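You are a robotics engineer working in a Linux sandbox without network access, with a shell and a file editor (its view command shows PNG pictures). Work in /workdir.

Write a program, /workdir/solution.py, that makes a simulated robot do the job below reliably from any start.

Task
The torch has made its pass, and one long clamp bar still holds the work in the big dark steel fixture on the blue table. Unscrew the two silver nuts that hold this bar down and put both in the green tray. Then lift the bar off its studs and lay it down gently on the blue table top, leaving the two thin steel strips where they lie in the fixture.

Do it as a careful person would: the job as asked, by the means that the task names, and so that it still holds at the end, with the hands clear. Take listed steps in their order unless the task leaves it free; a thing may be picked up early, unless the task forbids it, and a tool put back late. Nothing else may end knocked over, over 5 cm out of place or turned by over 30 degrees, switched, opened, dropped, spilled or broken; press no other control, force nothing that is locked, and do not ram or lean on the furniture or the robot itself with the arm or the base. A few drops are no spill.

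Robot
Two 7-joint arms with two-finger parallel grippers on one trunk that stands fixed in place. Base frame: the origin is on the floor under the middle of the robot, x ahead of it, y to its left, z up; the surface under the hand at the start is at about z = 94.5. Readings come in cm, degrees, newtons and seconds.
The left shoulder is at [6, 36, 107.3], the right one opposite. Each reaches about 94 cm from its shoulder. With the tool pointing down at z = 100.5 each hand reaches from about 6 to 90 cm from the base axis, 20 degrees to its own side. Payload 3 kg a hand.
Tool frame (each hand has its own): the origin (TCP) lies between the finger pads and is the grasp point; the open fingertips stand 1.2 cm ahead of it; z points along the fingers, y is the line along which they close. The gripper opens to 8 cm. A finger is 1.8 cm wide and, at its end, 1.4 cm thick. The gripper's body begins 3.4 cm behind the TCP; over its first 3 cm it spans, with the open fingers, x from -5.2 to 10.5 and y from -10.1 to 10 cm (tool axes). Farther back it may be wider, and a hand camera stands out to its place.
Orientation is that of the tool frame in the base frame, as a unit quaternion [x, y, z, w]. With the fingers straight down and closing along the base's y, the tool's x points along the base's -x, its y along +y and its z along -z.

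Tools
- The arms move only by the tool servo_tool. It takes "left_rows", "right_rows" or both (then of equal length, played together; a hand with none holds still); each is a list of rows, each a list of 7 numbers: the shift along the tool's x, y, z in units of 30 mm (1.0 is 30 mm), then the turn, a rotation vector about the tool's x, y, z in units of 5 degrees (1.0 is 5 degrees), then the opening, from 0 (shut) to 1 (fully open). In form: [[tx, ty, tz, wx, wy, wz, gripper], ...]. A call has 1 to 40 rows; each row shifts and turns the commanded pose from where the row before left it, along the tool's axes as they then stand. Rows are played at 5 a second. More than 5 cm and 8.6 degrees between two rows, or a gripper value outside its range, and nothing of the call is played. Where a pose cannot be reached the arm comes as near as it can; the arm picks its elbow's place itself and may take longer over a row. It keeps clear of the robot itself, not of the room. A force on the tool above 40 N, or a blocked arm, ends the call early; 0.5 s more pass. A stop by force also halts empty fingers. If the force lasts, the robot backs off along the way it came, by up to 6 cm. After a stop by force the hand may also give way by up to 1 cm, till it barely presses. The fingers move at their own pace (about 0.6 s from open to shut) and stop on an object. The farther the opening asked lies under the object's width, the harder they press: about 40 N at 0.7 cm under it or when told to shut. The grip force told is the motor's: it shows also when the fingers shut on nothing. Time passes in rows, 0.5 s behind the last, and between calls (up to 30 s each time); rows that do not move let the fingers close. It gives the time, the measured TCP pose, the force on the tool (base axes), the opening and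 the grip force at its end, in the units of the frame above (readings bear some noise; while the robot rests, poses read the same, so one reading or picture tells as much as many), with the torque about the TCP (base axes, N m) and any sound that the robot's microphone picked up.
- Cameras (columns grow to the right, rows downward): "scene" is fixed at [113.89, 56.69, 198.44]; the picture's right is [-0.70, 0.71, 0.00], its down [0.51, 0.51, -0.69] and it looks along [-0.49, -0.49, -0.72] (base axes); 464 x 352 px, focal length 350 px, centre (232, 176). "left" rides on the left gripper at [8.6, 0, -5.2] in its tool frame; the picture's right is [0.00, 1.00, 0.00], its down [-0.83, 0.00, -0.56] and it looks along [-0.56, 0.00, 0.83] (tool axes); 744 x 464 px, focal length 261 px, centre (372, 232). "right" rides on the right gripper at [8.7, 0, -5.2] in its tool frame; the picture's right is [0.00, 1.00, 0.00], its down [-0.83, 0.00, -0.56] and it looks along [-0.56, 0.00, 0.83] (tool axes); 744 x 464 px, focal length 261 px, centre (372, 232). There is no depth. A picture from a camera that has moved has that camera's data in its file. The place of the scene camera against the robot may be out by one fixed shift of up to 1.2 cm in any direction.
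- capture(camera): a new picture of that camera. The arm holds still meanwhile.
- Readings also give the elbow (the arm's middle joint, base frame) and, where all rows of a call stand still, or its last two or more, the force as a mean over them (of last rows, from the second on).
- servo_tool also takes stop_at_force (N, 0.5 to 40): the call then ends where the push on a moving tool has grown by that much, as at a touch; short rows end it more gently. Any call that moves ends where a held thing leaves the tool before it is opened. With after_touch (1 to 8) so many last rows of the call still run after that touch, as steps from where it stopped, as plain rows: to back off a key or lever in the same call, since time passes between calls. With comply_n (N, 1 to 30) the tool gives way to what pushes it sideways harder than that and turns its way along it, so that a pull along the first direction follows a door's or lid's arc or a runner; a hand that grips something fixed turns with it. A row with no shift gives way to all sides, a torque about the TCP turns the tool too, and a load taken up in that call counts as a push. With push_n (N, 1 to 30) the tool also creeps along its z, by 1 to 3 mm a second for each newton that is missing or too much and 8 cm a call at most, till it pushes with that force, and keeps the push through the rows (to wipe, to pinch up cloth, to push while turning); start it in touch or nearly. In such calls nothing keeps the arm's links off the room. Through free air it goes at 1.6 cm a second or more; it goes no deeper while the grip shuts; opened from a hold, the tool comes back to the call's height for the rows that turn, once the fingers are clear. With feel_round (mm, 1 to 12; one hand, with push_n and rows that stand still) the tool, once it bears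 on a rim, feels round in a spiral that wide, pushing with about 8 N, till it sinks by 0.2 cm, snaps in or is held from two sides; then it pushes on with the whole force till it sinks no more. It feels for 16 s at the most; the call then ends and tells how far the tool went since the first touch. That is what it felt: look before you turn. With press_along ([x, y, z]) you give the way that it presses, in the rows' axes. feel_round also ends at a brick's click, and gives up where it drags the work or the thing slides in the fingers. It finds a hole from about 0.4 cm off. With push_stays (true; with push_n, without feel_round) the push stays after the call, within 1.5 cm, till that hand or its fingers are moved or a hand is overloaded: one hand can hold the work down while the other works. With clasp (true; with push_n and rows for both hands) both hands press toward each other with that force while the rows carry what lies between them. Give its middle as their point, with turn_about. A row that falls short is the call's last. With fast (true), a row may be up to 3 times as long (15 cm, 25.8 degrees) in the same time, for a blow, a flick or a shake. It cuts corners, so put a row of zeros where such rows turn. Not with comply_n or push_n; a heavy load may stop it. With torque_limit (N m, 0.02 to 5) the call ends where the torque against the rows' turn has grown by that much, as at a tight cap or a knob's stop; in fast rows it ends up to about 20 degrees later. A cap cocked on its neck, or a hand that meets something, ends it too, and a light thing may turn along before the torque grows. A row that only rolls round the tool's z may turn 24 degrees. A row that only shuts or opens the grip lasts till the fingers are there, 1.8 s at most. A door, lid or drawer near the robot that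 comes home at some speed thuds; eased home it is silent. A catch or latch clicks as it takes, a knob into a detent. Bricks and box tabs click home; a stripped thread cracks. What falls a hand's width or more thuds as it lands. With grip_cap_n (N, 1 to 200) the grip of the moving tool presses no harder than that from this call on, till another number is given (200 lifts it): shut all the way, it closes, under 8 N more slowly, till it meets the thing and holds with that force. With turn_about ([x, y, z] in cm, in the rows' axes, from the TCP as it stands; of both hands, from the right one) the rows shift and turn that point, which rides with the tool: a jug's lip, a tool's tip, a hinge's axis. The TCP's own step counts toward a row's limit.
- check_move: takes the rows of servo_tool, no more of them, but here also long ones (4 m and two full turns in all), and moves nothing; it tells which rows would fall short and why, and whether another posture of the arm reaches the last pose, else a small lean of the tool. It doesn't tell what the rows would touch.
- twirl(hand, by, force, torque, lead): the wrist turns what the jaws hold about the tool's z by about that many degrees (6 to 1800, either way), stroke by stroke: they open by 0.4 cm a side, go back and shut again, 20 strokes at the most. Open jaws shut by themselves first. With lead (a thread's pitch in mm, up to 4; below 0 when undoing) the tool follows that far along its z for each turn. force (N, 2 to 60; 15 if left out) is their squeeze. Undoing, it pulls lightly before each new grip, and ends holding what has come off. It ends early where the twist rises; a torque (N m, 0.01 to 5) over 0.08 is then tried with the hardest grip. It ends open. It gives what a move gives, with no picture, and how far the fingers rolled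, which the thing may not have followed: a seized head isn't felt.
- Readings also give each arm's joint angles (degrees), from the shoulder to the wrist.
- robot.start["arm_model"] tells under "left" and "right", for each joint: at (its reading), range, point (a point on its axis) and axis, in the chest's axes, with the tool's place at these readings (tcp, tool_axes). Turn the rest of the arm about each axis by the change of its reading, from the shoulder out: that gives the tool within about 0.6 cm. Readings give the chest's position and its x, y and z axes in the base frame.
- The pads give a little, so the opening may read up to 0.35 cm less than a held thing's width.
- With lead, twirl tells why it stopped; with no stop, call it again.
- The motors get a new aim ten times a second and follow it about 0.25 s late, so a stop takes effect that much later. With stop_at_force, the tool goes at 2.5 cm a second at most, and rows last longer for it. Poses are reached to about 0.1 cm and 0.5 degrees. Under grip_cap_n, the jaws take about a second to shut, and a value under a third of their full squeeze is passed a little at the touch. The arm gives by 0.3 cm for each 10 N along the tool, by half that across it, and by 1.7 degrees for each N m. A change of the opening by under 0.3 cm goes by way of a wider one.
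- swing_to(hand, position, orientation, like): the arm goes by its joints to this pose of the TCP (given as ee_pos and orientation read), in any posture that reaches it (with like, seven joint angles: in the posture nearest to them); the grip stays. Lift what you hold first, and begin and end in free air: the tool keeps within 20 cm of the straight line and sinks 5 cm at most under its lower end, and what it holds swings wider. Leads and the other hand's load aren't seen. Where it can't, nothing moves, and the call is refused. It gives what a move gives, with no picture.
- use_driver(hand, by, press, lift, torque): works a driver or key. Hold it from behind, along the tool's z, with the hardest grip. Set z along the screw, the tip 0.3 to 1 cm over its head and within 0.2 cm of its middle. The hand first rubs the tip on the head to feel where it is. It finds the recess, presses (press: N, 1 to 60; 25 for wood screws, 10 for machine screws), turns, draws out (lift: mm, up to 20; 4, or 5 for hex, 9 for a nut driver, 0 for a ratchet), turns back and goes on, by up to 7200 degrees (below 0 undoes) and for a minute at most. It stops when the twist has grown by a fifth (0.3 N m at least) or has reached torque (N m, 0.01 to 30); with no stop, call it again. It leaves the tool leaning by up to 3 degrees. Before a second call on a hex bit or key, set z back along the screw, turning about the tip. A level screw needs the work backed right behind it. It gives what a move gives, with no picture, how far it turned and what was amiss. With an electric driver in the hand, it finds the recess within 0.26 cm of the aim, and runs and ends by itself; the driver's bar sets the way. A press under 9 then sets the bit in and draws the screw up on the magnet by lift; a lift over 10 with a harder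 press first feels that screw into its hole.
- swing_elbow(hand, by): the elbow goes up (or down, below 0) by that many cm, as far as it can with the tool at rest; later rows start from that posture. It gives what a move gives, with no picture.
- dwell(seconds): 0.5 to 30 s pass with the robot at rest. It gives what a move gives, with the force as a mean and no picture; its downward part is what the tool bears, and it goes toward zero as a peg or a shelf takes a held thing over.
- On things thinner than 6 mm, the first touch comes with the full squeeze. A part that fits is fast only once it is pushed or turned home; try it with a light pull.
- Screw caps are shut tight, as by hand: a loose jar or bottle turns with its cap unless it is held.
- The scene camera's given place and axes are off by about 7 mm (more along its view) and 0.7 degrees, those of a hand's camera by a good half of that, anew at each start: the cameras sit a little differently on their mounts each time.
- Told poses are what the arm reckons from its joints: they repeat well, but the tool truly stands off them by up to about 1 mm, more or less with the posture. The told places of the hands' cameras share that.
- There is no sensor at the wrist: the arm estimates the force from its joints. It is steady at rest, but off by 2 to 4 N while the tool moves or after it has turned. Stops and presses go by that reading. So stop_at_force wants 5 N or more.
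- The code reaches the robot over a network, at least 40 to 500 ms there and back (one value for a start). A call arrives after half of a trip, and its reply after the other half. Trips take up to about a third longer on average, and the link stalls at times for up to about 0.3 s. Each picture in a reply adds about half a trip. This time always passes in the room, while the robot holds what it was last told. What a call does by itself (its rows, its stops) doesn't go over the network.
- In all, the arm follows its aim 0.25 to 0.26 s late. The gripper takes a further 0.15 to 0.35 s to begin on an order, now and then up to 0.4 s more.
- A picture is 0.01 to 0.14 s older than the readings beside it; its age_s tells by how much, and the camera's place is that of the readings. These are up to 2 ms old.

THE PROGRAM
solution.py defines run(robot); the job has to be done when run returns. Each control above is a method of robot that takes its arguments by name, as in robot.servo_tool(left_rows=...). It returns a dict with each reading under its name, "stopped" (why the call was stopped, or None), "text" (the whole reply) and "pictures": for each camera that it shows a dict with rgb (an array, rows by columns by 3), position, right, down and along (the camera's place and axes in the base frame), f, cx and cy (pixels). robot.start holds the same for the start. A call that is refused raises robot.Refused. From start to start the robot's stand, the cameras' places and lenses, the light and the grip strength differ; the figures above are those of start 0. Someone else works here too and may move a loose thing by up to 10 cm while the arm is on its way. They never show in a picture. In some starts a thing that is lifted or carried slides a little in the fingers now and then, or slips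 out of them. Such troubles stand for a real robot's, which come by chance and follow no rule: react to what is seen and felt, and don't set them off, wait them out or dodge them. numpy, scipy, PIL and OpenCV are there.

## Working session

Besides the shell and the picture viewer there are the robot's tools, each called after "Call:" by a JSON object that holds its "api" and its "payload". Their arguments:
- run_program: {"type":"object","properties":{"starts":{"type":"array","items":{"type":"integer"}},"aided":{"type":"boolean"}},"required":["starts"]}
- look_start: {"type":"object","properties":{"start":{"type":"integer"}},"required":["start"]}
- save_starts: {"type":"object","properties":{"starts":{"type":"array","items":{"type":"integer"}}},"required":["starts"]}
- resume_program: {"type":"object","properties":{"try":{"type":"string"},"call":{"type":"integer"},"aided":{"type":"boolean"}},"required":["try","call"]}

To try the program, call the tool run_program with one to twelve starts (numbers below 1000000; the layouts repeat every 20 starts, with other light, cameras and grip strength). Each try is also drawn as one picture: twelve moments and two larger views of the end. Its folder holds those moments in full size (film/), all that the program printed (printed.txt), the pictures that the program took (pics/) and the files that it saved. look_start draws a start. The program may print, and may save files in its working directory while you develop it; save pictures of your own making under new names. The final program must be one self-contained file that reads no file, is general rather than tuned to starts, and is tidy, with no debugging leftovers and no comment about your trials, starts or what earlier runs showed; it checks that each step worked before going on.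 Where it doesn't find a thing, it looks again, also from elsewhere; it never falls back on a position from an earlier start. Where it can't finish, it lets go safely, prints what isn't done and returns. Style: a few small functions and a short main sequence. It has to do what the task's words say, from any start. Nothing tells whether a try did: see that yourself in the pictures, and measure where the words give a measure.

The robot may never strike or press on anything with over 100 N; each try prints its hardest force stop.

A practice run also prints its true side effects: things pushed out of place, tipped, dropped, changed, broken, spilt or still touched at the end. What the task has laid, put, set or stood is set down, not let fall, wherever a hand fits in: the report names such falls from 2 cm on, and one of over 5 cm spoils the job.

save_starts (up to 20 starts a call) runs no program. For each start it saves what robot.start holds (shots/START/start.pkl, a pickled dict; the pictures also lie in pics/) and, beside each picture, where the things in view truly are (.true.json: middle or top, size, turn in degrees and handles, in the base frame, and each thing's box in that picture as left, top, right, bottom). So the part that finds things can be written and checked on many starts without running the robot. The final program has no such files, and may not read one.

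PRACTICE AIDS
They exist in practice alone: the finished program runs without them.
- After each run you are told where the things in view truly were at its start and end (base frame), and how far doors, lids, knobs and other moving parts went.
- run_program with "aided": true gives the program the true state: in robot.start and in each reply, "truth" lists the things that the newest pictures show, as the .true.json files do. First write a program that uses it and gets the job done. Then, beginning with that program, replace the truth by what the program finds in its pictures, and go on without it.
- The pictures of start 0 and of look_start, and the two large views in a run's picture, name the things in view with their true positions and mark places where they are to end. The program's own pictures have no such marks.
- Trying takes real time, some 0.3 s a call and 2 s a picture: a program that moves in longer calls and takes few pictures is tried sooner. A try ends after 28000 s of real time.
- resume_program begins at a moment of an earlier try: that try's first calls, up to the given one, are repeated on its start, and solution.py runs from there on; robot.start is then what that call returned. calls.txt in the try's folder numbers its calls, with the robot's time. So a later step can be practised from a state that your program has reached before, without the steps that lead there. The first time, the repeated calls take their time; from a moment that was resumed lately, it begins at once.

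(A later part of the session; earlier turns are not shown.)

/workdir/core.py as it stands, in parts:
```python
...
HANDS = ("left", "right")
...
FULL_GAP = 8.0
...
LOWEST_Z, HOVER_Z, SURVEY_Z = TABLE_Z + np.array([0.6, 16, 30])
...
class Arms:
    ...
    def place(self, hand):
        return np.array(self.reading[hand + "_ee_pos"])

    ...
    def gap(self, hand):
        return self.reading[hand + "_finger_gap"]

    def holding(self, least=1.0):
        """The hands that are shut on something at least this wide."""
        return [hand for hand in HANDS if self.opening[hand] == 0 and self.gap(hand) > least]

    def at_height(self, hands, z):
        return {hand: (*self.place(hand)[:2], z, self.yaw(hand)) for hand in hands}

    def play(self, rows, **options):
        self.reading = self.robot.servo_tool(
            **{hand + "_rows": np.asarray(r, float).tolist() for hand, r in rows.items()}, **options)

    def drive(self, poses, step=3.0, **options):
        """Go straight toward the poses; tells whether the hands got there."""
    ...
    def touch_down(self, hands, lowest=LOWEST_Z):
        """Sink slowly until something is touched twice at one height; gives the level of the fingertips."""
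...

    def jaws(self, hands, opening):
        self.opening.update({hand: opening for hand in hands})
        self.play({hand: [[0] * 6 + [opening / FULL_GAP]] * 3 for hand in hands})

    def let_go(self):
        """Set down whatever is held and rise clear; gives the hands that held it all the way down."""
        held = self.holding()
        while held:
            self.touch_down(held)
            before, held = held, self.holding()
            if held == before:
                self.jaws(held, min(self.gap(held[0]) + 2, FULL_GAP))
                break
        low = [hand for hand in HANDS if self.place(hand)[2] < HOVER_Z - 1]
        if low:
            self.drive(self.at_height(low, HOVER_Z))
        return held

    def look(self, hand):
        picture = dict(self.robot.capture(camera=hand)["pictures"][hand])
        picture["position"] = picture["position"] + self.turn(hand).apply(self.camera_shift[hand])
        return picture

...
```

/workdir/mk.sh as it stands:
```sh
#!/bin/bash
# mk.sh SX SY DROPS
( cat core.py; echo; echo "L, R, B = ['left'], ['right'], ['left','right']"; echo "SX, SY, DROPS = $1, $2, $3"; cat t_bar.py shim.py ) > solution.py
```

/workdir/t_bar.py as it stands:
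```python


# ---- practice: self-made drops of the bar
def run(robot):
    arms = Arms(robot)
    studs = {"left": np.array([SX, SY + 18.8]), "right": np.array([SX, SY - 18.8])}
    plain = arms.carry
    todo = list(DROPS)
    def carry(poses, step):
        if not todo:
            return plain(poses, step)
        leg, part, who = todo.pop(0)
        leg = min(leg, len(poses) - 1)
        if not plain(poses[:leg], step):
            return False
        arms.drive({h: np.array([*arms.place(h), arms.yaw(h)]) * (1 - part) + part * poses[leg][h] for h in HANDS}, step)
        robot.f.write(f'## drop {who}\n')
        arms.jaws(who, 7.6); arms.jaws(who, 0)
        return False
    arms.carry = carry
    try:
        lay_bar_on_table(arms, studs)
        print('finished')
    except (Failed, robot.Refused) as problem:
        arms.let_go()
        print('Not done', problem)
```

```bash
cd /workdir; cat > lg.sh <<'E'
#!/bin/bash
sed -e 's/stops so far: [0-9]*, the hardest at \([0-9]*\) N/S\1/' -e 's/the force on the tool changed by as much as was asked.*/touch/' -e 's/(the readings are.*//' -e 's/; the commanded pose.*//' -e 's/stopped in row/row/' -e 's/servo //' runs/$1/log.txt | cut -c1-170
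E
chmod +x lg.sh; ./lg.sh 014_start27
```

```text
1 l t869 [32.03, 23.97, 124.5] -0 F[0.4, 0.4, -0.4] gap 7.95 0  
1 r t869 [32.06, -23.99, 124.49] 0 F[0.8, -0.9, -0.4] gap 7.99 0  
2 l t870 [31.96, 24.03, 124.51] 0 F[0.0, -0.1, -1.1] gap 7.95 0  
2 r t870 [32.01, -24.0, 124.53] -0 F[0.5, -0.2, -0.2] gap 7.99 0  
3 cap left []
4 cap right []
5 l t873 [52.63, 13.74, 112.55] -90 F[1.9, 3.7, 1.3] gap 7.95 0  
5 r t873 [52.61, -12.2, 112.48] 90 F[1.5, 0.6, 2.6] gap 7.99 0  
6 l t875 [52.54, 13.79, 103.72] -90 F[4.1, 3.5, 3.9] gap 7.95 0  
6 r t875 [52.56, -12.18, 103.69] 90 F[1.3, 0.8, 2.2] gap 7.99 0  
7 l t876 [52.52, 13.78, 103.74] -90 F[3.7, 3.7, 4.1] gap 7.95 0  
7 r t876 [52.56, -12.2, 103.72] 90 F[0.8, 0.0, 2.4] gap 7.99 0  
8 l t882 [52.55, 13.77, 98.23] -90 F[-2.4, 0.0, -0.2] gap 7.95 0 T row 25 (left hand): touch
9 l t883 [52.52, 13.76, 98.23] -90 F[0.1, -0.4, -1.4] gap 7.95 0 T row 3 (left hand): touch
10 l t884 [52.49, 13.8, 98.36] -90 F[0.4, 0.0, -1.0] gap 7.95 0  
11 r t889 [52.58, -12.24, 98.2] 90 F[-1.4, 1.1, 1.0] gap 7.99 0 T row 24 (right hand): touch
12 r t890 [52.59, -12.24, 98.21] 90 F[-0.2, -0.4, 0.7] gap 7.99 0 T row 3 (right hand): touch
13 r t891 [52.61, -12.23, 98.32] 90 F[0.6, -0.7, -0.9] gap 7.99 0  
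14 l t893 [52.49, 13.81, 98.36] -90 F[0.8, -0.2, -1.8] gap 7.0 20  
14 r t893 [52.61, -12.23, 98.31] 90 F[0.9, 0.3, -0.9] gap 7.0 20  
15 l t894 [52.51, 13.78, 100.47] -90 F[0.6, 0.8, -11.4] gap 7.0 20  
15 r t894 [52.54, -12.26, 100.54] 90 F[-0.6, -1.1, -13.0] gap 7.0 20  
## drop ['left']
16 l t896 [52.54, 13.78, 100.53] -90 F[1.3, 1.4, -1.9] gap 7.59 0  
17 l t898 [52.5, 13.76, 100.49] -90 F[1.1, 0.9, -0.2] gap 0.0 16  
18 l t900 [52.57, 13.8, 100.55] -90 F[1.8, 0.5, 0.1] gap 7.99 0  
19 l t901 [52.47, 13.76, 112.51] -90 F[1.7, 0.6, -0.8] gap 7.99 0  
20 l t902 [52.52, 13.74, 112.51] -90 F[1.8, 0.6, -0.8] gap 7.99 0  
21 cap left []
22 l t904 [52.8, 14.21, 112.49] -90 F[1.6, 0.7, -0.1] gap 7.99 0  
23 l t905 [52.78, 14.21, 103.65] -91 F[0.6, 0.8, -0.9] gap 7.99 0  
24 l t906 [52.79, 14.22, 103.7] -91 F[0.7, 0.9, -0.9] gap 7.99 0  
25 l t910 [52.81, 14.19, 99.17] -91 F[1.2, 0.5, 1.6] gap 7.99 0 T 
26 l t911 [52.83, 14.18, 99.25] -91 F[0.0, -0.5, -1.0] gap 7.99 0 T 
27 l t912 [52.77, 14.21, 99.37] -91 F[-1.1, -1.6, -2.7] gap 7.99 0  
28 l t913 [52.75, 14.2, 99.34] -91 F[-2.4, -0.7, -2.2] gap 7.0 20  
29 l t915 [52.79, 14.28, 102.79] -90 F[-1.4, -2.6, -13.5] gap 7.0 20  
29 r t915 [52.55, -12.22, 102.78] 90 F[0.1, 0.1, -12.6] gap 7.0 20  
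30 l t917 [46.72, 14.16, 102.71] -90 F[-1.3, 0.0, -11.9] gap 7.0 20  
30 r t917 [46.56, -12.3, 102.76] 90 F[1.5, 0.2, -12.6] gap 7.0 20  
31 l t919 [46.96, 14.12, 100.12] -91 F[1.4, -1.4, -1.8] gap 2.05 0  row 5 (left hand): the held thing left the tool
31 r t919 [46.51, -12.28, 99.34] 90 F[0.7, 0.4, -15.0] gap 7.0 20  row 5 (left hand): the held thing left the tool
32 l t920 [46.84, 14.11, 100.11] -91 F[-0.7, -1.5, -0.8] gap 0.0 15  
32 r t920 [46.44, -12.29, 99.35] 90 F[-0.1, -0.6, -13.7] gap 7.0 20  
33 l t922 [46.86, 14.09, 100.12] -91 F[-0.8, -1.2, -1.4] gap 7.95 0  
34 l t923 [46.85, 14.13, 112.55] -91 F[-1.0, -1.6, -0.5] gap 7.95 0  
35 l t924 [46.61, 13.86, 112.43] -90 F[-0.7, -1.4, 0.3] gap 7.95 0  
36 cap left []
37 l t926 [46.52, 14.08, 112.5] -90 F[-1.5, -1.8, -1.0] gap 7.95 0  
38 l t927 [46.48, 14.17, 103.73] -90 F[0.1, -1.0, -0.7] gap 7.95 0  
39 l t928 [46.48, 14.15, 103.75] -90 F[0.1, -0.6, -1.1] gap 7.95 0  
40 l t933 [46.53, 14.19, 98.23] -90 F[1.0, 0.2, 4.6] gap 7.92 0 T 
41 l t934 [46.56, 14.18, 98.23] -90 F[0.6, 1.7, 9.2] gap 7.92 0 T 
42 l t935 [46.56, 14.18, 98.23] -90 F[1.1, 1.2, 7.2] gap 7.92 0  
43 l t936 [46.53, 14.17, 98.25] -90 F[-1.0, 1.0, 1.3] gap 7.99 1  S40 | row 1 (left hand): the force on the tool passed its limit at 40 N 
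44 l t937 [46.5, 14.23, 98.69] -90 F[-3.2, 1.4, -12.3] gap 7.0 20  S40
44 r t937 [46.49, -12.32, 99.09] 90 F[0.4, 0.5, -10.5] gap 7.0 20  S40
45 l t941 [32.12, 14.01, 99.45] -90 F[-1.4, -0.5, -12.5] gap 7.0 20  S40
45 r t941 [32.04, -12.49, 99.13] 90 F[1.1, 1.2, -11.2] gap 7.0 20  S40
46 l t945 [32.06, 14.01, 96.29] -90 F[-2.3, 1.3, -13.0] gap 7.0 20 T S40 | row 15 (right hand): touch
46 r t945 [32.03, -12.5, 96.47] 90 F[0.6, -0.1, -11.4] gap 7.0 20 T S40 | row 15 (right hand): touch
47 l t946 [32.08, 14.0, 96.3] -90 F[-1.5, 0.9, -12.7] gap 7.0 20  S40
47 r t946 [32.05, -12.51, 96.48] 90 F[0.3, -0.3, -11.3] gap 7.0 20  S40
48 l t947 [32.09, 14.0, 96.08] -90 F[0.6, -1.1, -11.3] gap 7.0 20 T S40 | row 3 (right hand): touch
48 r t947 [32.05, -12.51, 96.43] 90 F[0.6, 0.4, -10.2] gap 7.0 20 T S40 | row 3 (right hand): touch
49 l t948 [32.07, 14.0, 96.08] -90 F[0.2, -0.6, -10.9] gap 7.0 20  S40
49 r t948 [32.04, -12.5, 96.41] 90 F[0.1, 0.4, -10.0] gap 7.0 20  S40
50 l t949 [32.05, 14.02, 95.79] -90 F[-1.0, -2.4, 1.4] gap 7.0 0  S40 | row 1 (left hand): the force on the tool passed its limit at 40 N 
50 r t949 [32.09, -12.46, 96.38] 90 F[0.6, -0.1, 0.7] gap 7.99 0  S40 | row 1 (left hand): the force on the tool passed its limit at 40 N 
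51 l t951 [32.13, 14.05, 110.48] -90 F[2.3, -1.7, 0.9] gap 7.99 0  S40
51 r t951 [32.0, -12.48, 110.44] 90 F[-0.3, 0.2, 0.7] gap 7.99 0  S40
52 l t952 [32.11, 14.03, 110.44] -90 F[3.1, -2.0, 0.7] gap 7.99 0  S40
52 r t952 [32.03, -12.46, 110.4] 90 F[0.0, -0.2, -0.1] gap 7.99 0  S40
53 l t953 [32.13, 13.98, 112.54] -90 F[1.9, -1.7, 1.7] gap 7.99 0  S40
53 r t953 [32.08, -12.45, 112.52] 90 F[-0.3, 0.3, -0.6] gap 7.99 0  S40
54 l t954 [32.09, 13.86, 112.42] -90 F[2.2, -0.5, 2.6] gap 7.99 0  S40
54 r t954 [32.07, -12.21, 112.55] 90 F[0.6, 1.1, -0.1] gap 7.99 0  S40
55 cap left []
56 cap right []
57 l t957 [32.07, 13.83, 112.44] -90 F[2.1, -0.5, 2.4] gap 0.0 15  S40
57 r t957 [32.07, -12.21, 112.55] 90 F[0.5, 0.5, 0.4] gap 0.0 16  S40
58 l t958 [32.17, 13.75, 103.79] -90 F[1.5, -2.1, 1.7] gap 0.0 16  S40
58 r t958 [32.04, -12.28, 103.69] 90 F[-0.2, 1.0, 0.0] gap 0.0 16  S40
59 l t965 [32.22, 13.78, 96.74] -91 F[0.4, -0.2, 1.5] gap 0.0 16 T S40 | row 30 (right hand): touch
59 r t965 [32.04, -12.25, 96.71] 90 F[0.0, 0.0, 1.0] gap 0.0 16 T S40 | row 30 (right hand): touch
60 l t966 [32.22, 13.78, 96.74] -91 F[-0.6, 0.8, -0.9] gap 0.0 16 T S40 | row 3 (right hand): touch
60 r t966 [32.05, -12.25, 96.71] 90 F[0.5, 0.2, 0.1] gap 0.0 16 T S40 | row 3 (right hand): touch
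61 l t968 [32.22, 13.74, 112.55] -91 F[0.3, 3.2, -0.9] gap 0.0 16  S40
61 r t968 [32.1, -12.34, 112.49] 90 F[0.3, -1.0, -0.7] gap 0.0 15  S40
```

```bash
cd /workdir && python - <<'E'
s=open('core.py').read()
old=s[s.index('    def jaws(self'):s.index('    def look(self')]
new='''    def jaws(self, hands, opening):
        self.opening.update({hand: opening for hand in hands})
        for _ in range(3):
            self.play({hand: [[0] * 6 + [opening / FULL_GAP]] * 3 for hand in hands})
            if not self.reading["stopped"]:
                break

    def let_go(self):
        """Set down whatever is held, each end in turn, and rise; gives the hands that held it to the last."""
        if len(self.holding()) == 2:
            self.touch_down(HANDS)
        for hand in self.holding():
            self.touch_down([hand])
        held = self.holding()
        if held:
            self.jaws(held, min(self.gap(held[0]) + 2, FULL_GAP))
        low = [hand for hand in HANDS if self.place(hand)[2] < HOVER_Z - 1]
        if low:
            self.drive(self.at_height(low, HOVER_Z))
        return held

'''
s=s.replace(old,new)
open('core.py','w').write(s)
E
./mk.sh 52.6 0.8 "[(1,0.45,L)]"
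```

```text
(no output)
```

Call:
{"api": "resume_program", "payload": {"try": "runs/013_start27", "call": 100}}

```text
start 27: the program ran to its end; ended at 1171 s after 209 calls; force stops 7, the hardest at 40 N; side effects: clamp bar front was dropped, not set down; clamp bar was let fall 9 cm into its place; picture: runs/015_start27/film.png
truly, at the start (base frame, cm): steel clamping fixture middle [57.6, 0.8, 97.6], turned -90.0 degrees; clamp bar middle [52.6, 0.8, 97.8], turned -90.0 degrees; blue table top [58.0, 0.0, 94.5], turned -90.0 degrees; steel coupon middle [53.8, 0.8, 97.1], turned -90.0 degrees; steel coupon middle [61.4, 0.8, 97.1], turned -90.0 degrees; red weld button middle [75.9, 47.6, 108.8], slid to -0.0 (shut 0.0, open 0.5); cover glass drawer middle [59.0, 51.4, 104.7], slid to -0.0 (shut 0.0, open 8.2); flange nut middle [52.6, 19.6, 99.0], turned -90.0 degrees; flange nut middle [52.6, -18.0, 99.0], turned -90.0 degrees; laser welding torch middle [82.9, 53.3, 105.8], turned -99.0 degrees; jig bolt middle [86.2, -3.3, 97.4], turned -90.0 degrees
truly, at the end (base frame, cm): steel clamping fixture middle [57.6, 0.8, 97.6], turned -90.0 degrees; clamp bar middle [48.5, 1.6, 100.5], turned -90.0 degrees; blue table top [58.0, 0.0, 94.5], turned -90.0 degrees; steel coupon middle [53.8, 0.8, 97.1], turned -90.0 degrees; steel coupon middle [61.4, 0.8, 97.1], turned -90.0 degrees; flange nut middle [40.2, -39.1, 95.6], turned -43.0 degrees; jig bolt middle [86.2, -3.3, 97.4], turned -90.0 degrees; jig bolt middle [86.2, 4.9, 97.4], turned -90.0 degrees; green finished work tray middle [40.5, -43.0, 96.5], turned -90.0 degrees; cover glass drawer middle [59.0, 51.4, 104.7], slid to -0.0 (shut 0.0, open 8.2); square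 steel workpiece middle [88.1, 0.8, 95.8], turned -90.0 degrees; curved steel piece middle [88.8, 0.8, 97.4], turned -90.0 degrees; flange nut middle [40.0, -47.1, 95.6], turned -30.0 degrees; jig bolt middle [91.8, -1.8, 97.4], turned -90.0 degrees; jig bolt middle [91.8, 3.4, 97.4], turned -90.0 degrees
truly, parts that move: red weld button slides from 0 (shut) to 5 (open) mm: -0 at the start, -0 to -0 on the way, -0 at the end; cover glass drawer slides from 0 (shut) to 82 (open) mm: -0 at the start, -0 to -0 on the way, -0 at the end
Looking again: the bar slipped or was held up on its way
Looking again: the fingers missed the bar
Looking again: the fingers missed the bar
Looking again: the fingers missed the bar
Looking again: the fingers missed the bar
Looking again: the fingers missed the bar
Looking again: the fingers missed the bar
Looking again: the fingers missed the bar
Not done the bar could not be brought to the table
```

```bash
cd /workdir; ./mk.sh 52.6 0.8 "[(1,0.45,B)]"
```

```text
(no output)
```

Call:
{"api": "resume_program", "payload": {"try": "runs/013_start27", "call": 100}}

```text
start 27: the program ran to its end; ended at 970 s after 62 calls; force stops 0; side effects: none; picture: runs/016_start27/film.png
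truly, at the start (base frame, cm): steel clamping fixture middle [57.6, 0.8, 97.6], turned -90.0 degrees; clamp bar middle [52.6, 0.8, 97.8], turned -90.0 degrees; blue table top [58.0, 0.0, 94.5], turned -90.0 degrees; steel coupon middle [53.8, 0.8, 97.1], turned -90.0 degrees; steel coupon middle [61.4, 0.8, 97.1], turned -90.0 degrees; red weld button middle [75.9, 47.6, 108.8], slid to -0.0 (shut 0.0, open 0.5); cover glass drawer middle [59.0, 51.4, 104.7], slid to -0.0 (shut 0.0, open 8.2); flange nut middle [52.6, 19.6, 99.0], turned -90.0 degrees; flange nut middle [52.6, -18.0, 99.0], turned -90.0 degrees; laser welding torch middle [82.9, 53.3, 105.8], turned -99.0 degrees; jig bolt middle [86.2, -3.3, 97.4], turned -90.0 degrees
truly, at the end (base frame, cm): steel clamping fixture middle [57.6, 0.8, 97.6], turned -90.0 degrees; clamp bar middle [32.1, 0.6, 95.0], turned -91.0 degrees; blue table top [58.0, 0.0, 94.5], turned -90.0 degrees; steel coupon middle [53.8, 0.8, 97.1], turned -90.0 degrees; steel coupon middle [61.4, 0.8, 97.1], turned -90.0 degrees; flange nut middle [40.2, -39.1, 95.6], turned -43.0 degrees; green finished work tray middle [40.5, -43.0, 96.5], turned -90.0 degrees; flange nut middle [40.0, -47.1, 95.6], turned -30.0 degrees
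truly, parts that move: red weld button slides from 0 (shut) to 5 (open) mm: -0 at the start, -0 to -0 on the way, -0 at the end; cover glass drawer slides from 0 (shut) to 82 (open) mm: -0 at the start, -0 to -0 on the way, -0 at the end
Looking again: the bar slipped or was held up on its way
finished
```

```bash
cd /workdir; ./mk.sh 52.6 0.8 "[(3,0.4,R)]"
```

```text
(no output)
```

Call:
{"api": "resume_program", "payload": {"try": "runs/013_start27", "call": 100}}

```text
start 27: the program ran to its end; ended at 997 s after 80 calls; force stops 0; side effects: none; picture: runs/017_start27/film.png
truly, at the start (base frame, cm): steel clamping fixture middle [57.6, 0.8, 97.6], turned -90.0 degrees; clamp bar middle [52.6, 0.8, 97.8], turned -90.0 degrees; blue table top [58.0, 0.0, 94.5], turned -90.0 degrees; steel coupon middle [53.8, 0.8, 97.1], turned -90.0 degrees; steel coupon middle [61.4, 0.8, 97.1], turned -90.0 degrees; red weld button middle [75.9, 47.6, 108.8], slid to -0.0 (shut 0.0, open 0.5); cover glass drawer middle [59.0, 51.4, 104.7], slid to -0.0 (shut 0.0, open 8.2); flange nut middle [52.6, 19.6, 99.0], turned -90.0 degrees; flange nut middle [52.6, -18.0, 99.0], turned -90.0 degrees; laser welding torch middle [82.9, 53.3, 105.8], turned -99.0 degrees; jig bolt middle [86.2, -3.3, 97.4], turned -90.0 degrees
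truly, at the end (base frame, cm): steel clamping fixture middle [57.6, 0.8, 97.6], turned -90.0 degrees; clamp bar middle [32.1, 0.5, 95.0], turned -91.0 degrees; blue table top [58.0, 0.0, 94.5], turned -90.0 degrees; steel coupon middle [53.8, 0.8, 97.1], turned -90.0 degrees; steel coupon middle [61.4, 0.8, 97.1], turned -90.0 degrees; flange nut middle [40.2, -39.1, 95.6], turned -43.0 degrees; green finished work tray middle [40.5, -43.0, 96.5], turned -90.0 degrees; flange nut middle [40.0, -47.1, 95.6], turned -30.0 degrees
truly, parts that move: red weld button slides from 0 (shut) to 5 (open) mm: -0 at the start, -0 to -0 on the way, -0 at the end; cover glass drawer slides from 0 (shut) to 82 (open) mm: -0 at the start, -0 to -0 on the way, -0 at the end
Looking again: the bar slipped or was held up on its way
finished
```

```bash
cd /workdir; ./mk.sh 52.6 0.8 "[(3,0.55,B)]"
```

```text
(no output)
```

Call:
{"api": "resume_program", "payload": {"try": "runs/013_start27", "call": 100}}

```text
start 27: the program ran to its end; ended at 954 s after 48 calls; force stops 0; side effects: none; picture: runs/018_start27/film.png
truly, at the start (base frame, cm): steel clamping fixture middle [57.6, 0.8, 97.6], turned -90.0 degrees; clamp bar middle [52.6, 0.8, 97.8], turned -90.0 degrees; blue table top [58.0, 0.0, 94.5], turned -90.0 degrees; steel coupon middle [53.8, 0.8, 97.1], turned -90.0 degrees; steel coupon middle [61.4, 0.8, 97.1], turned -90.0 degrees; red weld button middle [75.9, 47.6, 108.8], slid to -0.0 (shut 0.0, open 0.5); cover glass drawer middle [59.0, 51.4, 104.7], slid to -0.0 (shut 0.0, open 8.2); flange nut middle [52.6, 19.6, 99.0], turned -90.0 degrees; flange nut middle [52.6, -18.0, 99.0], turned -90.0 degrees; laser welding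 torch middle [82.9, 53.3, 105.8], turned -99.0 degrees; jig bolt middle [86.2, -3.3, 97.4], turned -90.0 degrees
truly, at the end (base frame, cm): steel clamping fixture middle [57.6, 0.8, 97.6], turned -90.0 degrees; clamp bar middle [36.4, 0.8, 95.0], turned -89.0 degrees; blue table top [58.0, 0.0, 94.5], turned -90.0 degrees; steel coupon middle [53.8, 0.8, 97.1], turned -90.0 degrees; steel coupon middle [61.4, 0.8, 97.1], turned -90.0 degrees; flange nut middle [40.2, -39.1, 95.6], turned -43.0 degrees; green finished work tray middle [40.5, -43.0, 96.5], turned -90.0 degrees; flange nut middle [40.0, -47.1, 95.6], turned -30.0 degrees; cover glass drawer middle [59.0, 51.4, 104.7], slid to -0.0 (shut 0.0, open 8.2)
truly, parts that move: red weld button slides from 0 (shut) to 5 (open) mm: -0 at the start, -0 to -0 on the way, -0 at the end; cover glass drawer slides from 0 (shut) to 82 (open) mm: -0 at the start, -0 to -0 on the way, -0 at the end
Looking again: the bar slipped or was held up on its way
Looking again: the fingers missed the bar
finished
```

```bash
cd /workdir; ./lg.sh 015_start27 | sed -n '20,100p'
```

```text
14 r t893 [52.61, -12.12, 98.36] 90 F[1.1, -0.3, -0.9] gap 7.0 20  
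15 l t895 [52.62, 13.76, 102.73] -90 F[0.6, 0.8, -13.8] gap 7.0 20  
15 r t895 [52.61, -12.15, 102.71] 90 F[0.1, 0.9, -12.0] gap 7.0 20  
16 l t896 [49.88, 13.77, 102.71] -90 F[2.4, 1.8, -14.2] gap 7.0 20  
16 r t896 [49.92, -12.13, 102.77] 90 F[-1.0, 0.4, -10.1] gap 7.0 20  
## drop ['left']
17 l t898 [49.9, 13.81, 102.75] -90 F[1.0, 0.8, 0.2] gap 7.59 0  
18 l t899 [49.9, 13.8, 102.72] -90 F[3.6, 0.7, 0.6] gap 7.0 20  
19 l t900 [49.9, 13.78, 102.64] -90 F[-0.5, 0.5, 1.1] gap 7.0 20 T row 3 (left hand): touch
19 r t900 [49.94, -12.17, 102.32] 90 F[-0.3, 1.0, -13.2] gap 7.0 20 T row 3 (left hand): touch
20 l t902 [49.9, 13.78, 102.64] -90 F[-1.3, 0.4, 1.3] gap 7.0 20  
20 r t902 [49.94, -12.17, 102.32] 90 F[0.1, 0.8, -13.1] gap 7.0 20  
21 l t903 [49.91, 13.77, 102.55] -90 F[-1.5, 0.0, -1.1] gap 7.0 20 T row 3 (left hand): touch
21 r t903 [49.94, -12.18, 101.93] 90 F[-0.9, -1.3, -8.8] gap 7.0 20 T row 3 (left hand): touch
22 l t904 [49.91, 13.77, 102.55] -90 F[-1.4, -0.2, -1.0] gap 7.0 20  
22 r t904 [49.94, -12.18, 101.94] 90 F[-0.5, -0.2, -8.6] gap 7.0 20  
23 l t905 [49.91, 13.77, 102.55] -90 F[-0.9, 0.0, 0.2] gap 7.0 20 T row 3 (right hand): touch
23 r t905 [49.93, -12.18, 101.94] 90 F[-0.1, -0.1, -10.3] gap 7.0 20 T row 3 (right hand): touch
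24 l t906 [49.91, 13.77, 102.55] -90 F[-0.5, 0.2, 0.4] gap 7.0 20  
24 r t906 [49.94, -12.18, 101.94] 90 F[-0.1, 0.1, -11.2] gap 7.0 20  
25 l t908 [49.9, 13.77, 102.54] -90 F[-1.0, 0.0, 0.1] gap 7.0 20 T row 3 (left hand): touch
26 l t909 [49.91, 13.77, 102.54] -90 F[-1.7, 0.1, 0.4] gap 7.0 20  
26 r t909 [49.92, -12.18, 101.95] 90 F[0.7, 1.1, -11.4] gap 7.0 20  
27 l t910 [49.9, 13.76, 102.53] -90 F[0.3, 0.1, 0.6] gap 7.0 21 T row 3 (left hand): touch
28 l t911 [49.91, 13.76, 102.54] -90 F[-0.3, 0.1, 0.4] gap 7.0 20  
28 r t911 [49.92, -12.18, 101.97] 90 F[0.2, 1.4, -11.3] gap 7.0 20  
29 r t912 [49.92, -12.18, 101.97] 90 F[0.7, 1.0, -10.3] gap 7.0 20 T row 2 (right hand): touch
30 l t914 [49.91, 13.76, 102.54] -90 F[0.1, -0.1, -0.9] gap 7.0 20  
30 r t914 [49.92, -12.18, 101.97] 90 F[0.3, 0.1, -9.2] gap 7.0 20  
31 r t915 [49.92, -12.18, 101.98] 90 F[-1.3, -0.1, -9.9] gap 7.0 21 T row 3 (right hand): touch
32 l t916 [49.91, 13.76, 102.54] -90 F[-0.1, 0.3, -1.1] gap 7.0 20  
32 r t916 [49.92, -12.18, 101.98] 90 F[-0.9, -0.5, -8.5] gap 7.0 20  
33 l t918 [49.91, 13.76, 102.53] -90 F[0.5, 1.4, -1.6] gap 7.99 0  
33 r t918 [49.92, -12.18, 101.97] 90 F[-0.1, 0.3, 0.8] gap 7.99 0  
34 l t919 [49.88, 13.78, 110.55] -90 F[0.6, 0.1, -3.1] gap 7.99 0  
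34 r t919 [49.92, -12.16, 110.46] 90 F[0.5, -0.8, 0.6] gap 7.99 0  
35 l t920 [49.87, 13.78, 110.54] -90 F[0.4, 0.3, -2.5] gap 7.99 0  
35 r t920 [49.92, -12.16, 110.45] 90 F[-0.3, -1.3, 1.4] gap 7.99 0  
36 l t921 [49.9, 13.77, 112.46] -90 F[1.4, 1.2, -2.2] gap 7.99 0  
36 r t921 [49.97, -12.19, 112.57] 90 F[0.3, -1.0, 0.9] gap 7.99 0  
37 l t922 [49.93, 13.85, 112.48] -90 F[-0.7, 0.7, -2.5] gap 7.99 0  
37 r t922 [49.84, -12.2, 112.48] 90 F[0.9, -1.2, 1.1] gap 7.99 0  
38 cap left []
39 cap right []
40 l t925 [49.94, 13.85, 112.49] -90 F[-0.4, 0.7, -2.1] gap 0.0 15  
40 r t925 [49.84, -12.2, 112.48] 90 F[0.6, -0.6, 1.0] gap 0.0 15  
41 l t926 [49.63, 14.27, 103.72] -90 F[0.5, 0.6, -1.8] gap 0.0 16  
41 r t926 [49.31, -11.66, 103.68] 90 F[-0.1, -1.3, 1.4] gap 0.0 16  
42 l t928 [49.61, 14.31, 102.56] -90 F[0.2, 0.6, -0.6] gap 0.0 16 T row 7 (left hand): touch
42 r t928 [49.27, -11.64, 102.31] 90 F[-1.0, -0.4, -0.9] gap 0.0 16 T row 7 (left hand): touch
43 l t930 [49.61, 14.31, 102.56] -90 F[0.3, 0.8, 1.0] gap 0.0 16 T row 3 (right hand): touch
43 r t930 [49.29, -11.62, 102.33] 90 F[-0.3, 0.4, 0.3] gap 0.0 16 T row 3 (right hand): touch
44 l t931 [49.66, 14.29, 112.45] -91 F[-0.1, 0.0, 1.0] gap 0.0 16  
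44 r t931 [49.29, -11.65, 112.41] 89 F[-0.3, -0.2, -1.1] gap 0.0 16  
45 l t932 [49.58, 14.34, 112.55] -91 F[0.6, 0.3, 0.8] gap 7.99 0  
45 r t932 [49.25, -11.68, 112.5] 90 F[-0.2, 1.1, 0.1] gap 7.95 0  
46 l t934 [49.58, 14.35, 103.72] -91 F[-0.7, -0.6, 2.0] gap 7.99 0  
46 r t934 [49.3, -11.68, 103.72] 90 F[0.6, 0.1, 0.7] gap 7.95 0  
47 l t935 [49.6, 14.33, 103.62] -91 F[-1.1, 0.2, 0.8] gap 7.99 0  
47 r t935 [49.29, -11.66, 103.75] 90 F[1.3, 1.0, 1.0] gap 7.95 0  
48 l t940 [49.58, 14.29, 98.65] -91 F[-1.1, -0.2, 0.1] gap 7.99 0 T row 23 (left hand): touch
49 l t941 [49.59, 14.36, 98.57] -91 F[0.4, -0.8, -0.1] gap 7.99 0 T row 3 (left hand): touch
50 l t942 [49.54, 14.34, 98.7] -90 F[-0.2, 0.0, -1.1] gap 7.99 0  
51 r t948 [49.3, -11.66, 98.48] 90 F[-1.3, -0.3, 2.4] gap 7.95 0 T row 24 (right hand): touch
52 r t949 [49.31, -11.65, 98.46] 90 F[-0.2, -0.8, -0.7] gap 7.95 0 T row 3 (right hand): touch
53 r t950 [49.31, -11.66, 98.55] 90 F[0.3, -0.6, -0.5] gap 7.95 0  
54 l t951 [49.4, 14.31, 99.63] -90 F[-7.5, 2.7, 22.8] gap 3.43 19  S40 | row 1 (right hand): the force on the tool passed its limit at 40 N 
54 r t951 [49.12, -11.58, 99.45] 90 F[-4.3, -2.9, 20.4] gap 3.7 17  S40 | row 1 (right hand): the force on the tool passed its limit at 40 N 
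55 l t952 [49.34, 14.3, 99.84] -90 F[-5.5, 2.5, 21.7] gap 3.07 20  S40
55 r t952 [49.07, -11.53, 99.67] 90 F[-3.2, -3.2, 19.8] gap 3.2 18  S40
56 l t954 [48.75, 14.28, 100.49] -90 F[-3.7, 2.2, 10.3] gap 1.72 20 T S40 | row 6 (right hand): touch
56 r t954 [48.58, -11.51, 100.46] 90 F[-3.0, -1.7, 12.1] gap 1.78 20 T S40 | row 6 (right hand): touch
57 l t955 [48.75, 14.28, 100.49] -90 F[-4.0, 2.6, 10.1] gap 1.72 20  S40
57 r t955 [48.58, -11.51, 100.46] 90 F[-2.7, -1.6, 11.6] gap 1.78 20  S40
58 l t956 [48.7, 14.28, 100.55] -90 F[-0.8, 1.8, 1.8] gap 1.62 20 T S40 | row 3 (right hand): touch
58 r t956 [48.55, -11.52, 100.51] 90 F[1.6, -1.2, -1.5] gap 1.65 20 T S40 | row 3 (right hand): touch
59 l t958 [48.67, 14.28, 100.56] -90 F[-4.0, -0.1, 4.1] gap 1.58 20  S40
59 r t958 [48.52, -11.52, 100.52] 90 F[-0.3, 0.4, 1.7] gap 1.62 20  S40
60 l t959 [48.65, 14.28, 100.58] -90 F[-4.7, 0.7, 2.8] gap 1.52 20 T S40 | row 3 (right hand): touch
60 r t959 [48.47, -11.51, 100.53] 89 F[-0.4, 0.4, 0.2] gap 1.58 20 T S40 | row 3 (right hand): touch
61 l t960 [48.62, 14.3, 100.58] -90 F[-4.9, 0.8, 3.8] gap 1.49 20  S40
```

View /workdir/runs/015_start27/film.png

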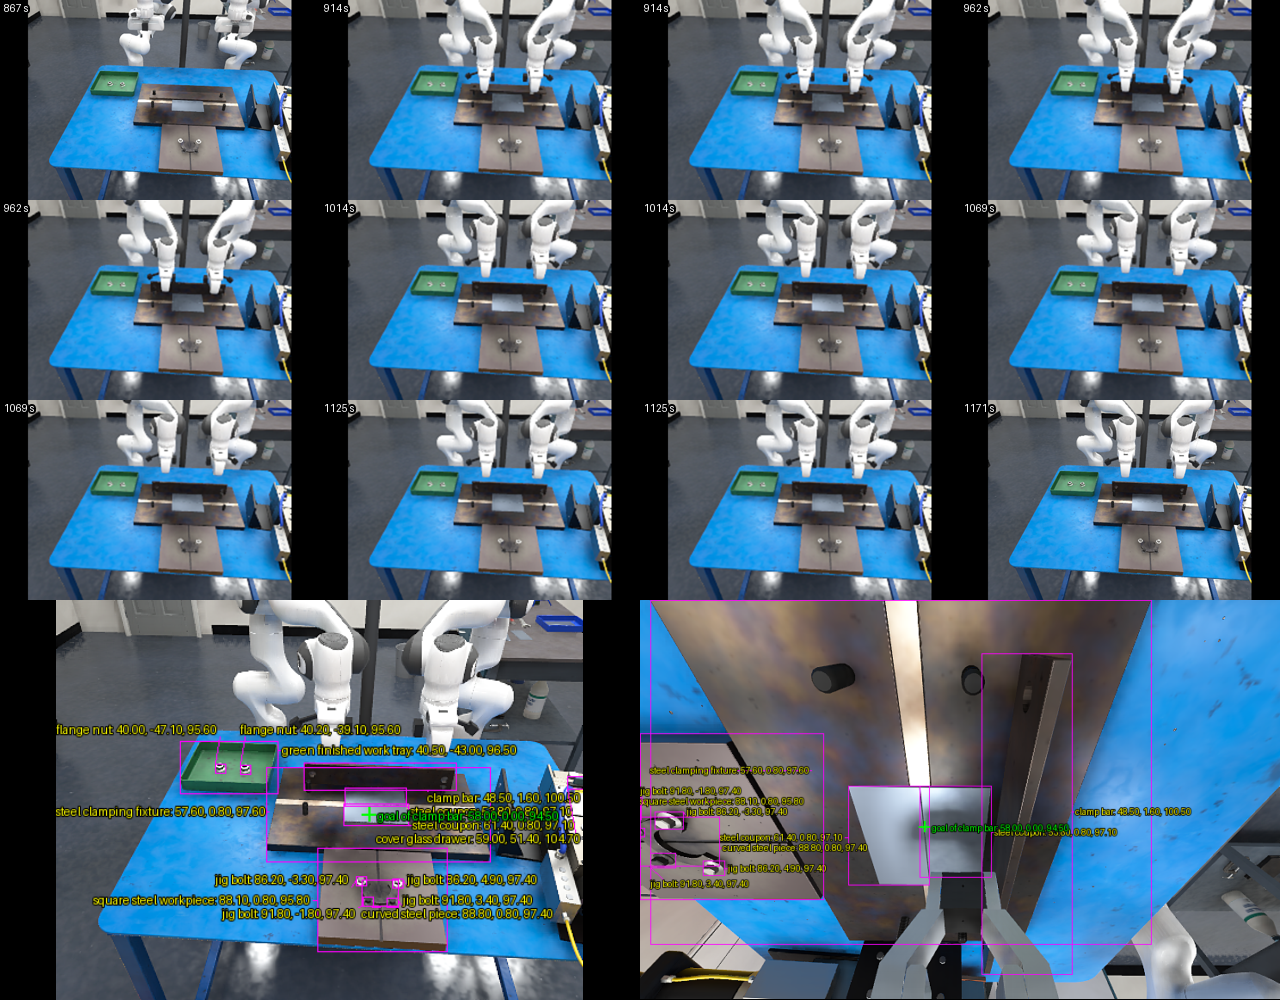

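```bash
cd /workdir && ./lg.sh 016_start27 | sed -n '21,75p'; echo; echo ======; ./lg.sh 017_start27 | sed -n '25,100p'
```

```text
15 l t895 [52.57, 13.83, 102.72] -90 F[-0.3, -0.6, -13.4] gap 7.0 20  
15 r t895 [52.53, -12.13, 102.77] 90 F[-1.2, 0.1, -13.1] gap 7.0 20  
16 l t896 [49.87, 13.78, 102.67] -90 F[1.6, -2.0, -12.3] gap 7.0 20  
16 r t896 [49.91, -12.16, 102.79] 90 F[-0.3, 1.7, -11.9] gap 7.0 20  
## drop ['left', 'right']
17 l t898 [49.81, 13.84, 102.72] -90 F[0.8, 0.2, 1.4] gap 7.59 0  
17 r t898 [49.88, -12.11, 102.78] 90 F[-0.7, -0.5, -0.9] gap 7.59 0  
18 l t900 [49.83, 13.84, 102.7] -90 F[1.4, -0.3, 1.7] gap 0.0 13  
18 r t900 [49.86, -12.14, 102.82] 90 F[-0.3, 0.3, -1.3] gap 0.0 15  
19 l t901 [49.84, 13.86, 110.58] -90 F[1.7, -0.2, -1.0] gap 0.0 13  
19 r t901 [49.81, -12.08, 110.52] 90 F[-0.7, 0.4, -1.0] gap 0.0 15  
20 l t903 [49.82, 13.85, 110.57] -90 F[1.4, -0.4, 0.2] gap 7.95 0  
20 r t903 [49.79, -12.08, 110.48] 90 F[-0.6, -0.7, -0.5] gap 7.99 0  
21 l t903 [49.86, 13.84, 112.39] -90 F[2.1, 0.7, -0.6] gap 7.95 0  
21 r t903 [49.88, -12.11, 112.52] 90 F[-1.8, -0.9, -0.1] gap 7.99 0  
22 l t904 [49.84, 13.83, 112.62] -90 F[1.7, 0.6, -0.4] gap 7.95 0  
22 r t904 [49.76, -12.13, 112.49] 90 F[-0.6, 0.6, -0.2] gap 7.99 0  
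23 cap left []
24 cap right []
25 l t906 [48.28, 14.01, 112.44] -91 F[2.7, 1.5, -0.3] gap 7.95 0  
25 r t906 [48.12, -12.02, 112.47] 89 F[-0.7, 0.1, -1.4] gap 7.99 0  
26 l t908 [48.17, 13.94, 103.78] -91 F[0.8, 1.0, -0.6] gap 7.95 0  
26 r t908 [47.88, -11.98, 103.76] 90 F[-0.8, 0.2, 0.3] gap 7.99 0  
27 l t909 [48.2, 13.93, 103.78] -91 F[0.9, 1.5, -0.8] gap 7.95 0  
27 r t909 [47.9, -12.01, 103.75] 90 F[-0.6, 0.0, -0.7] gap 7.99 0  
28 l t914 [48.22, 13.97, 98.23] -91 F[-1.1, -1.0, 2.4] gap 7.95 0 T row 25 (left hand): touch
29 l t916 [48.26, 13.97, 98.24] -91 F[1.1, 0.9, -1.3] gap 7.95 0 T row 3 (left hand): touch
30 l t916 [48.24, 13.98, 98.37] -91 F[1.0, 1.1, -1.9] gap 7.95 0  
31 r t922 [47.94, -11.98, 98.21] 90 F[0.5, -0.1, 0.8] gap 7.99 0 T row 25 (right hand): touch
32 r t923 [47.96, -11.97, 98.21] 90 F[-0.4, 0.8, 0.1] gap 7.99 0 T row 3 (right hand): touch
33 r t924 [47.85, -12.02, 98.3] 90 F[-0.7, 0.7, -0.7] gap 7.99 0  
34 l t926 [48.2, 13.99, 98.35] -91 F[-2.9, 0.5, -1.2] gap 7.03 20  
34 r t926 [47.92, -12.03, 98.34] 90 F[0.2, 0.8, -0.7] gap 7.03 20  
35 l t927 [48.25, 14.02, 102.72] -91 F[1.0, -1.0, -13.7] gap 7.03 20  
35 r t927 [47.95, -12.03, 102.77] 90 F[-0.2, 2.7, -12.4] gap 7.03 20  
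36 l t928 [46.73, 13.92, 102.77] -90 F[0.9, -0.5, -13.7] gap 7.03 20  
36 r t928 [46.48, -12.09, 102.74] 90 F[-0.7, 1.9, -12.5] gap 7.03 20  
37 l t930 [46.76, 13.99, 99.14] -91 F[0.6, 0.6, -11.9] gap 7.0 20  
37 r t930 [46.41, -11.99, 99.01] 90 F[-0.6, 0.9, -12.1] gap 7.0 20  
38 l t934 [32.29, 13.8, 99.09] -91 F[0.8, -4.1, -11.7] gap 7.0 20  
38 r t934 [31.95, -12.21, 98.96] 90 F[0.3, 4.8, -11.2] gap 7.0 20  
39 l t937 [32.23, 13.76, 95.86] -90 F[-3.6, -0.2, -10.2] gap 7.0 19 T row 15 (right hand): touch
39 r t937 [31.97, -12.23, 95.83] 90 F[0.0, 2.2, -11.7] gap 7.0 19 T row 15 (right hand): touch
40 l t938 [32.22, 13.8, 95.86] -90 F[-3.1, -2.2, -11.1] gap 7.0 20  
40 r t938 [31.98, -12.19, 95.83] 90 F[-0.3, 3.9, -12.1] gap 7.0 19  
41 l t940 [32.24, 13.77, 95.84] -90 F[-1.5, -1.2, -9.4] gap 7.0 19 T row 3 (left hand): touch
41 r t940 [32.0, -12.22, 95.79] 90 F[0.9, -0.1, -10.3] gap 7.0 20 T row 3 (left hand): touch
42 l t941 [32.23, 13.76, 95.87] -91 F[0.7, -3.9, -10.4] gap 7.0 20  
42 r t941 [31.95, -12.23, 95.81] 90 F[0.4, 2.7, -12.0] gap 7.0 20  
43 l t942 [32.21, 13.76, 95.86] -91 F[-0.7, -0.2, -10.3] gap 7.0 19 T row 3 (left hand): touch
44 l t943 [32.29, 13.83, 95.85] -91 F[-1.5, -2.9, -9.9] gap 7.0 19  
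44 r t943 [31.97, -12.18, 95.8] 89 F[1.4, 2.8, -11.6] gap 7.0 20  
45 l t944 [32.27, 13.8, 95.85] -91 F[-2.0, -2.2, -10.3] gap 7.0 20 T row 3 (left hand): touch
46 l t946 [32.27, 13.8, 95.85] -91 F[-2.0, -2.0, -9.9] gap 7.0 20  
46 r t946 [31.96, -12.21, 95.8] 89 F[1.0, 1.5, -10.9] gap 7.0 19  

======
17 l t898 [46.71, 13.81, 99.16] -90 F[0.0, 2.0, -10.0] gap 7.0 20  
17 r t898 [46.66, -12.16, 99.04] 90 F[0.1, -0.8, -11.6] gap 7.0 20  
18 l t900 [40.87, 13.78, 99.05] -90 F[1.5, -1.6, -11.9] gap 7.0 21  
18 r t900 [40.84, -12.17, 98.96] 90 F[0.9, 3.9, -10.8] gap 7.0 21  
## drop ['right']
19 r t901 [40.85, -12.27, 99.0] 90 F[-0.2, -0.2, 0.8] gap 7.59 0  
20 r t903 [40.85, -12.27, 98.98] 90 F[-0.5, -1.2, 0.5] gap 7.0 20  
21 l t904 [40.87, 13.86, 98.51] -90 F[0.7, 0.6, -14.7] gap 7.0 21 T row 3 (right hand): touch
21 r t904 [40.86, -12.21, 98.89] 90 F[-0.2, 1.9, 0.8] gap 7.0 20 T row 3 (right hand): touch
22 l t905 [40.87, 13.86, 98.51] -90 F[0.5, -0.4, -15.2] gap 7.0 20  
22 r t905 [40.85, -12.21, 98.88] 90 F[-0.6, 1.1, 0.5] gap 7.0 20  
23 l t906 [40.87, 13.88, 98.24] -90 F[-0.3, 0.1, -12.0] gap 7.0 20 T row 3 (right hand): touch
23 r t906 [40.85, -12.21, 98.8] 90 F[-1.6, -1.1, 0.0] gap 7.0 20 T row 3 (right hand): touch
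24 l t908 [40.87, 13.88, 98.24] -90 F[-0.1, -0.3, -12.5] gap 7.0 20  
24 r t908 [40.85, -12.21, 98.8] 90 F[-1.3, -0.8, -0.3] gap 7.0 20  
25 l t909 [40.89, 13.88, 98.24] -90 F[0.4, -1.2, -12.4] gap 7.0 20 T row 2 (left hand): touch
26 l t910 [40.88, 13.88, 98.24] -90 F[0.2, -1.3, -12.0] gap 7.0 20  
26 r t910 [40.85, -12.21, 98.79] 90 F[-1.2, -1.0, -0.5] gap 7.0 20  
27 l t911 [40.9, 13.88, 98.24] -90 F[0.6, -1.0, -13.0] gap 7.0 20 T row 2 (left hand): touch
28 l t912 [40.86, 13.88, 98.23] -90 F[0.7, 2.9, -11.4] gap 7.0 20  
28 r t912 [40.84, -12.21, 98.78] 90 F[-1.3, -0.5, -1.5] gap 7.0 20  
29 r t913 [40.85, -12.21, 98.78] 90 F[0.4, -0.3, 0.5] gap 7.0 20 T row 2 (right hand): touch
30 l t914 [40.86, 13.88, 98.24] -90 F[-0.3, -1.5, -12.9] gap 7.0 20  
30 r t914 [40.85, -12.21, 98.78] 90 F[-0.3, -0.5, 0.0] gap 7.0 20  
31 r t916 [40.85, -12.21, 98.78] 90 F[-1.3, -0.7, 2.4] gap 7.0 20 T row 2 (right hand): touch
32 l t917 [40.87, 13.89, 98.27] -90 F[0.1, -0.3, -12.6] gap 7.0 20  
32 r t917 [40.85, -12.21, 98.78] 90 F[-1.1, -0.7, 0.8] gap 7.0 20  
33 l t918 [40.87, 13.89, 98.27] -90 F[0.6, -0.3, -1.2] gap 7.99 0  
33 r t918 [40.85, -12.21, 98.78] 90 F[-0.4, 0.2, 0.7] gap 7.99 0  
34 l t920 [40.9, 13.84, 110.52] -90 F[0.2, 0.8, -1.9] gap 7.99 0  
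34 r t920 [40.88, -12.26, 110.47] 90 F[0.2, 0.3, 1.2] gap 7.99 0  
35 l t921 [40.88, 13.84, 110.49] -90 F[0.2, 1.0, -1.6] gap 7.99 0  
35 r t921 [40.84, -12.22, 110.47] 90 F[0.0, -0.2, 1.3] gap 7.99 0  
36 l t922 [40.87, 13.88, 112.46] -90 F[0.4, 0.7, -1.3] gap 7.99 0  
36 r t922 [40.85, -12.26, 112.5] 90 F[0.0, 0.4, 1.4] gap 7.99 0  
37 l t923 [40.85, 13.77, 112.58] -90 F[0.2, 1.3, -0.9] gap 7.99 0  
37 r t923 [40.9, -12.15, 112.5] 90 F[-0.2, -0.5, 0.3] gap 7.99 0  
38 cap left []
39 cap right []
40 l t927 [40.86, 13.78, 112.59] -90 F[-0.2, 0.4, -0.7] gap 0.0 16  
40 r t927 [40.89, -12.14, 112.5] 90 F[-0.3, -0.5, 1.2] gap 0.0 12  
41 l t928 [41.06, 14.16, 103.62] -91 F[-1.0, 2.0, -1.3] gap 0.0 16  
41 r t928 [40.75, -11.83, 103.74] 90 F[-1.2, 0.1, 1.2] gap 0.0 12  
42 l t933 [41.09, 14.11, 99.24] -91 F[1.6, -0.8, 0.1] gap 0.0 16 T row 21 (right hand): touch
42 r t933 [40.78, -11.89, 99.22] 90 F[-0.4, 0.3, 1.4] gap 0.0 11 T row 21 (right hand): touch
43 l t934 [41.08, 14.11, 99.24] -91 F[-0.1, 0.2, 0.3] gap 0.0 16 T row 3 (right hand): touch
43 r t934 [40.76, -11.88, 99.22] 90 F[0.7, -0.5, 1.2] gap 0.0 12 T row 3 (right hand): touch
44 l t935 [41.08, 14.18, 112.54] -91 F[-1.5, 1.1, 0.3] gap 0.0 16  
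44 r t935 [40.67, -11.91, 112.43] 89 F[1.7, -1.1, -1.6] gap 0.0 12  
45 l t937 [41.13, 14.04, 112.41] -90 F[-3.3, 1.5, 0.4] gap 7.99 0  
45 r t937 [40.84, -11.89, 112.58] 89 F[0.8, -1.1, 0.2] gap 7.95 0  
46 l t938 [41.04, 14.13, 103.79] -91 F[-1.1, 0.0, -0.6] gap 7.99 0  
46 r t938 [40.7, -11.82, 103.67] 89 F[0.8, 0.6, -0.1] gap 7.95 0  
47 l t939 [41.06, 14.12, 103.74] -91 F[-1.0, 0.2, -0.1] gap 7.99 0  
47 r t939 [40.73, -11.85, 103.68] 89 F[0.7, -0.6, -1.1] gap 7.95 0  
48 l t945 [41.08, 14.15, 98.22] -91 F[-2.4, 1.6, 0.8] gap 7.99 0 T row 25 (left hand): touch
49 l t946 [41.09, 14.16, 98.22] -91 F[1.5, -0.1, 2.2] gap 7.99 0 T row 3 (left hand): touch
50 l t947 [41.03, 14.14, 98.32] -91 F[1.1, -1.1, 0.0] gap 7.99 0  
51 r t952 [40.8, -11.86, 98.17] 89 F[0.3, -1.0, -0.7] gap 7.95 0 T row 25 (right hand): touch
52 r t954 [40.73, -11.86, 98.17] 89 F[-0.4, 1.3, 2.5] gap 7.95 0 T row 3 (right hand): touch
53 r t954 [40.73, -11.86, 98.25] 89 F[-0.4, 0.9, 1.3] gap 7.95 0  
54 l t956 [41.02, 14.15, 98.3] -91 F[-5.8, 1.5, 9.9] gap 7.0 20  
54 r t956 [40.77, -11.87, 98.27] 89 F[-1.3, 0.5, 0.8] gap 7.0 20  
55 l t957 [41.05, 14.15, 98.61] -91 F[1.2, -3.8, -11.0] gap 7.0 20  
55 r t957 [40.75, -11.88, 98.68] 89 F[0.7, 2.0, -11.4] gap 7.0 20  
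56 l t960 [32.25, 13.77, 99.44] -91 F[2.1, -1.6, -9.8] gap 7.0 20  
56 r t960 [31.94, -12.25, 99.52] 89 F[-0.9, 1.2, -9.8] gap 7.0 20  
57 l t964 [32.26, 13.81, 95.81] -91 F[-0.8, -0.7, -8.1] gap 7.0 20 T row 17 (right hand): touch
57 r t964 [32.0, -12.24, 95.82] 89 F[0.5, 0.0, -10.2] gap 7.0 20 T row 17 (right hand): touch
58 l t965 [32.25, 13.82, 95.82] -91 F[-0.6, -2.0, -9.9] gap 7.0 20  
58 r t965 [32.0, -12.24, 95.82] 89 F[0.9, 0.7, -9.7] gap 7.0 19  
59 l t966 [32.25, 13.81, 95.82] -91 F[-1.3, 0.3, -8.8] gap 7.0 20 T row 3 (right hand): touch
59 r t966 [31.99, -12.25, 95.82] 89 F[0.6, 0.8, -11.5] gap 7.0 20 T row 3 (right hand): touch
60 l t967 [32.27, 13.81, 95.84] -91 F[-0.6, -0.5, -10.1] gap 7.0 20  
60 r t967 [31.98, -12.25, 95.84] 89 F[-0.2, 1.7, -9.0] gap 7.0 20  
61 l t968 [32.26, 13.8, 95.83] -91 F[-1.4, 0.1, -6.9] gap 7.0 21 T row 3 (left hand): touch
```

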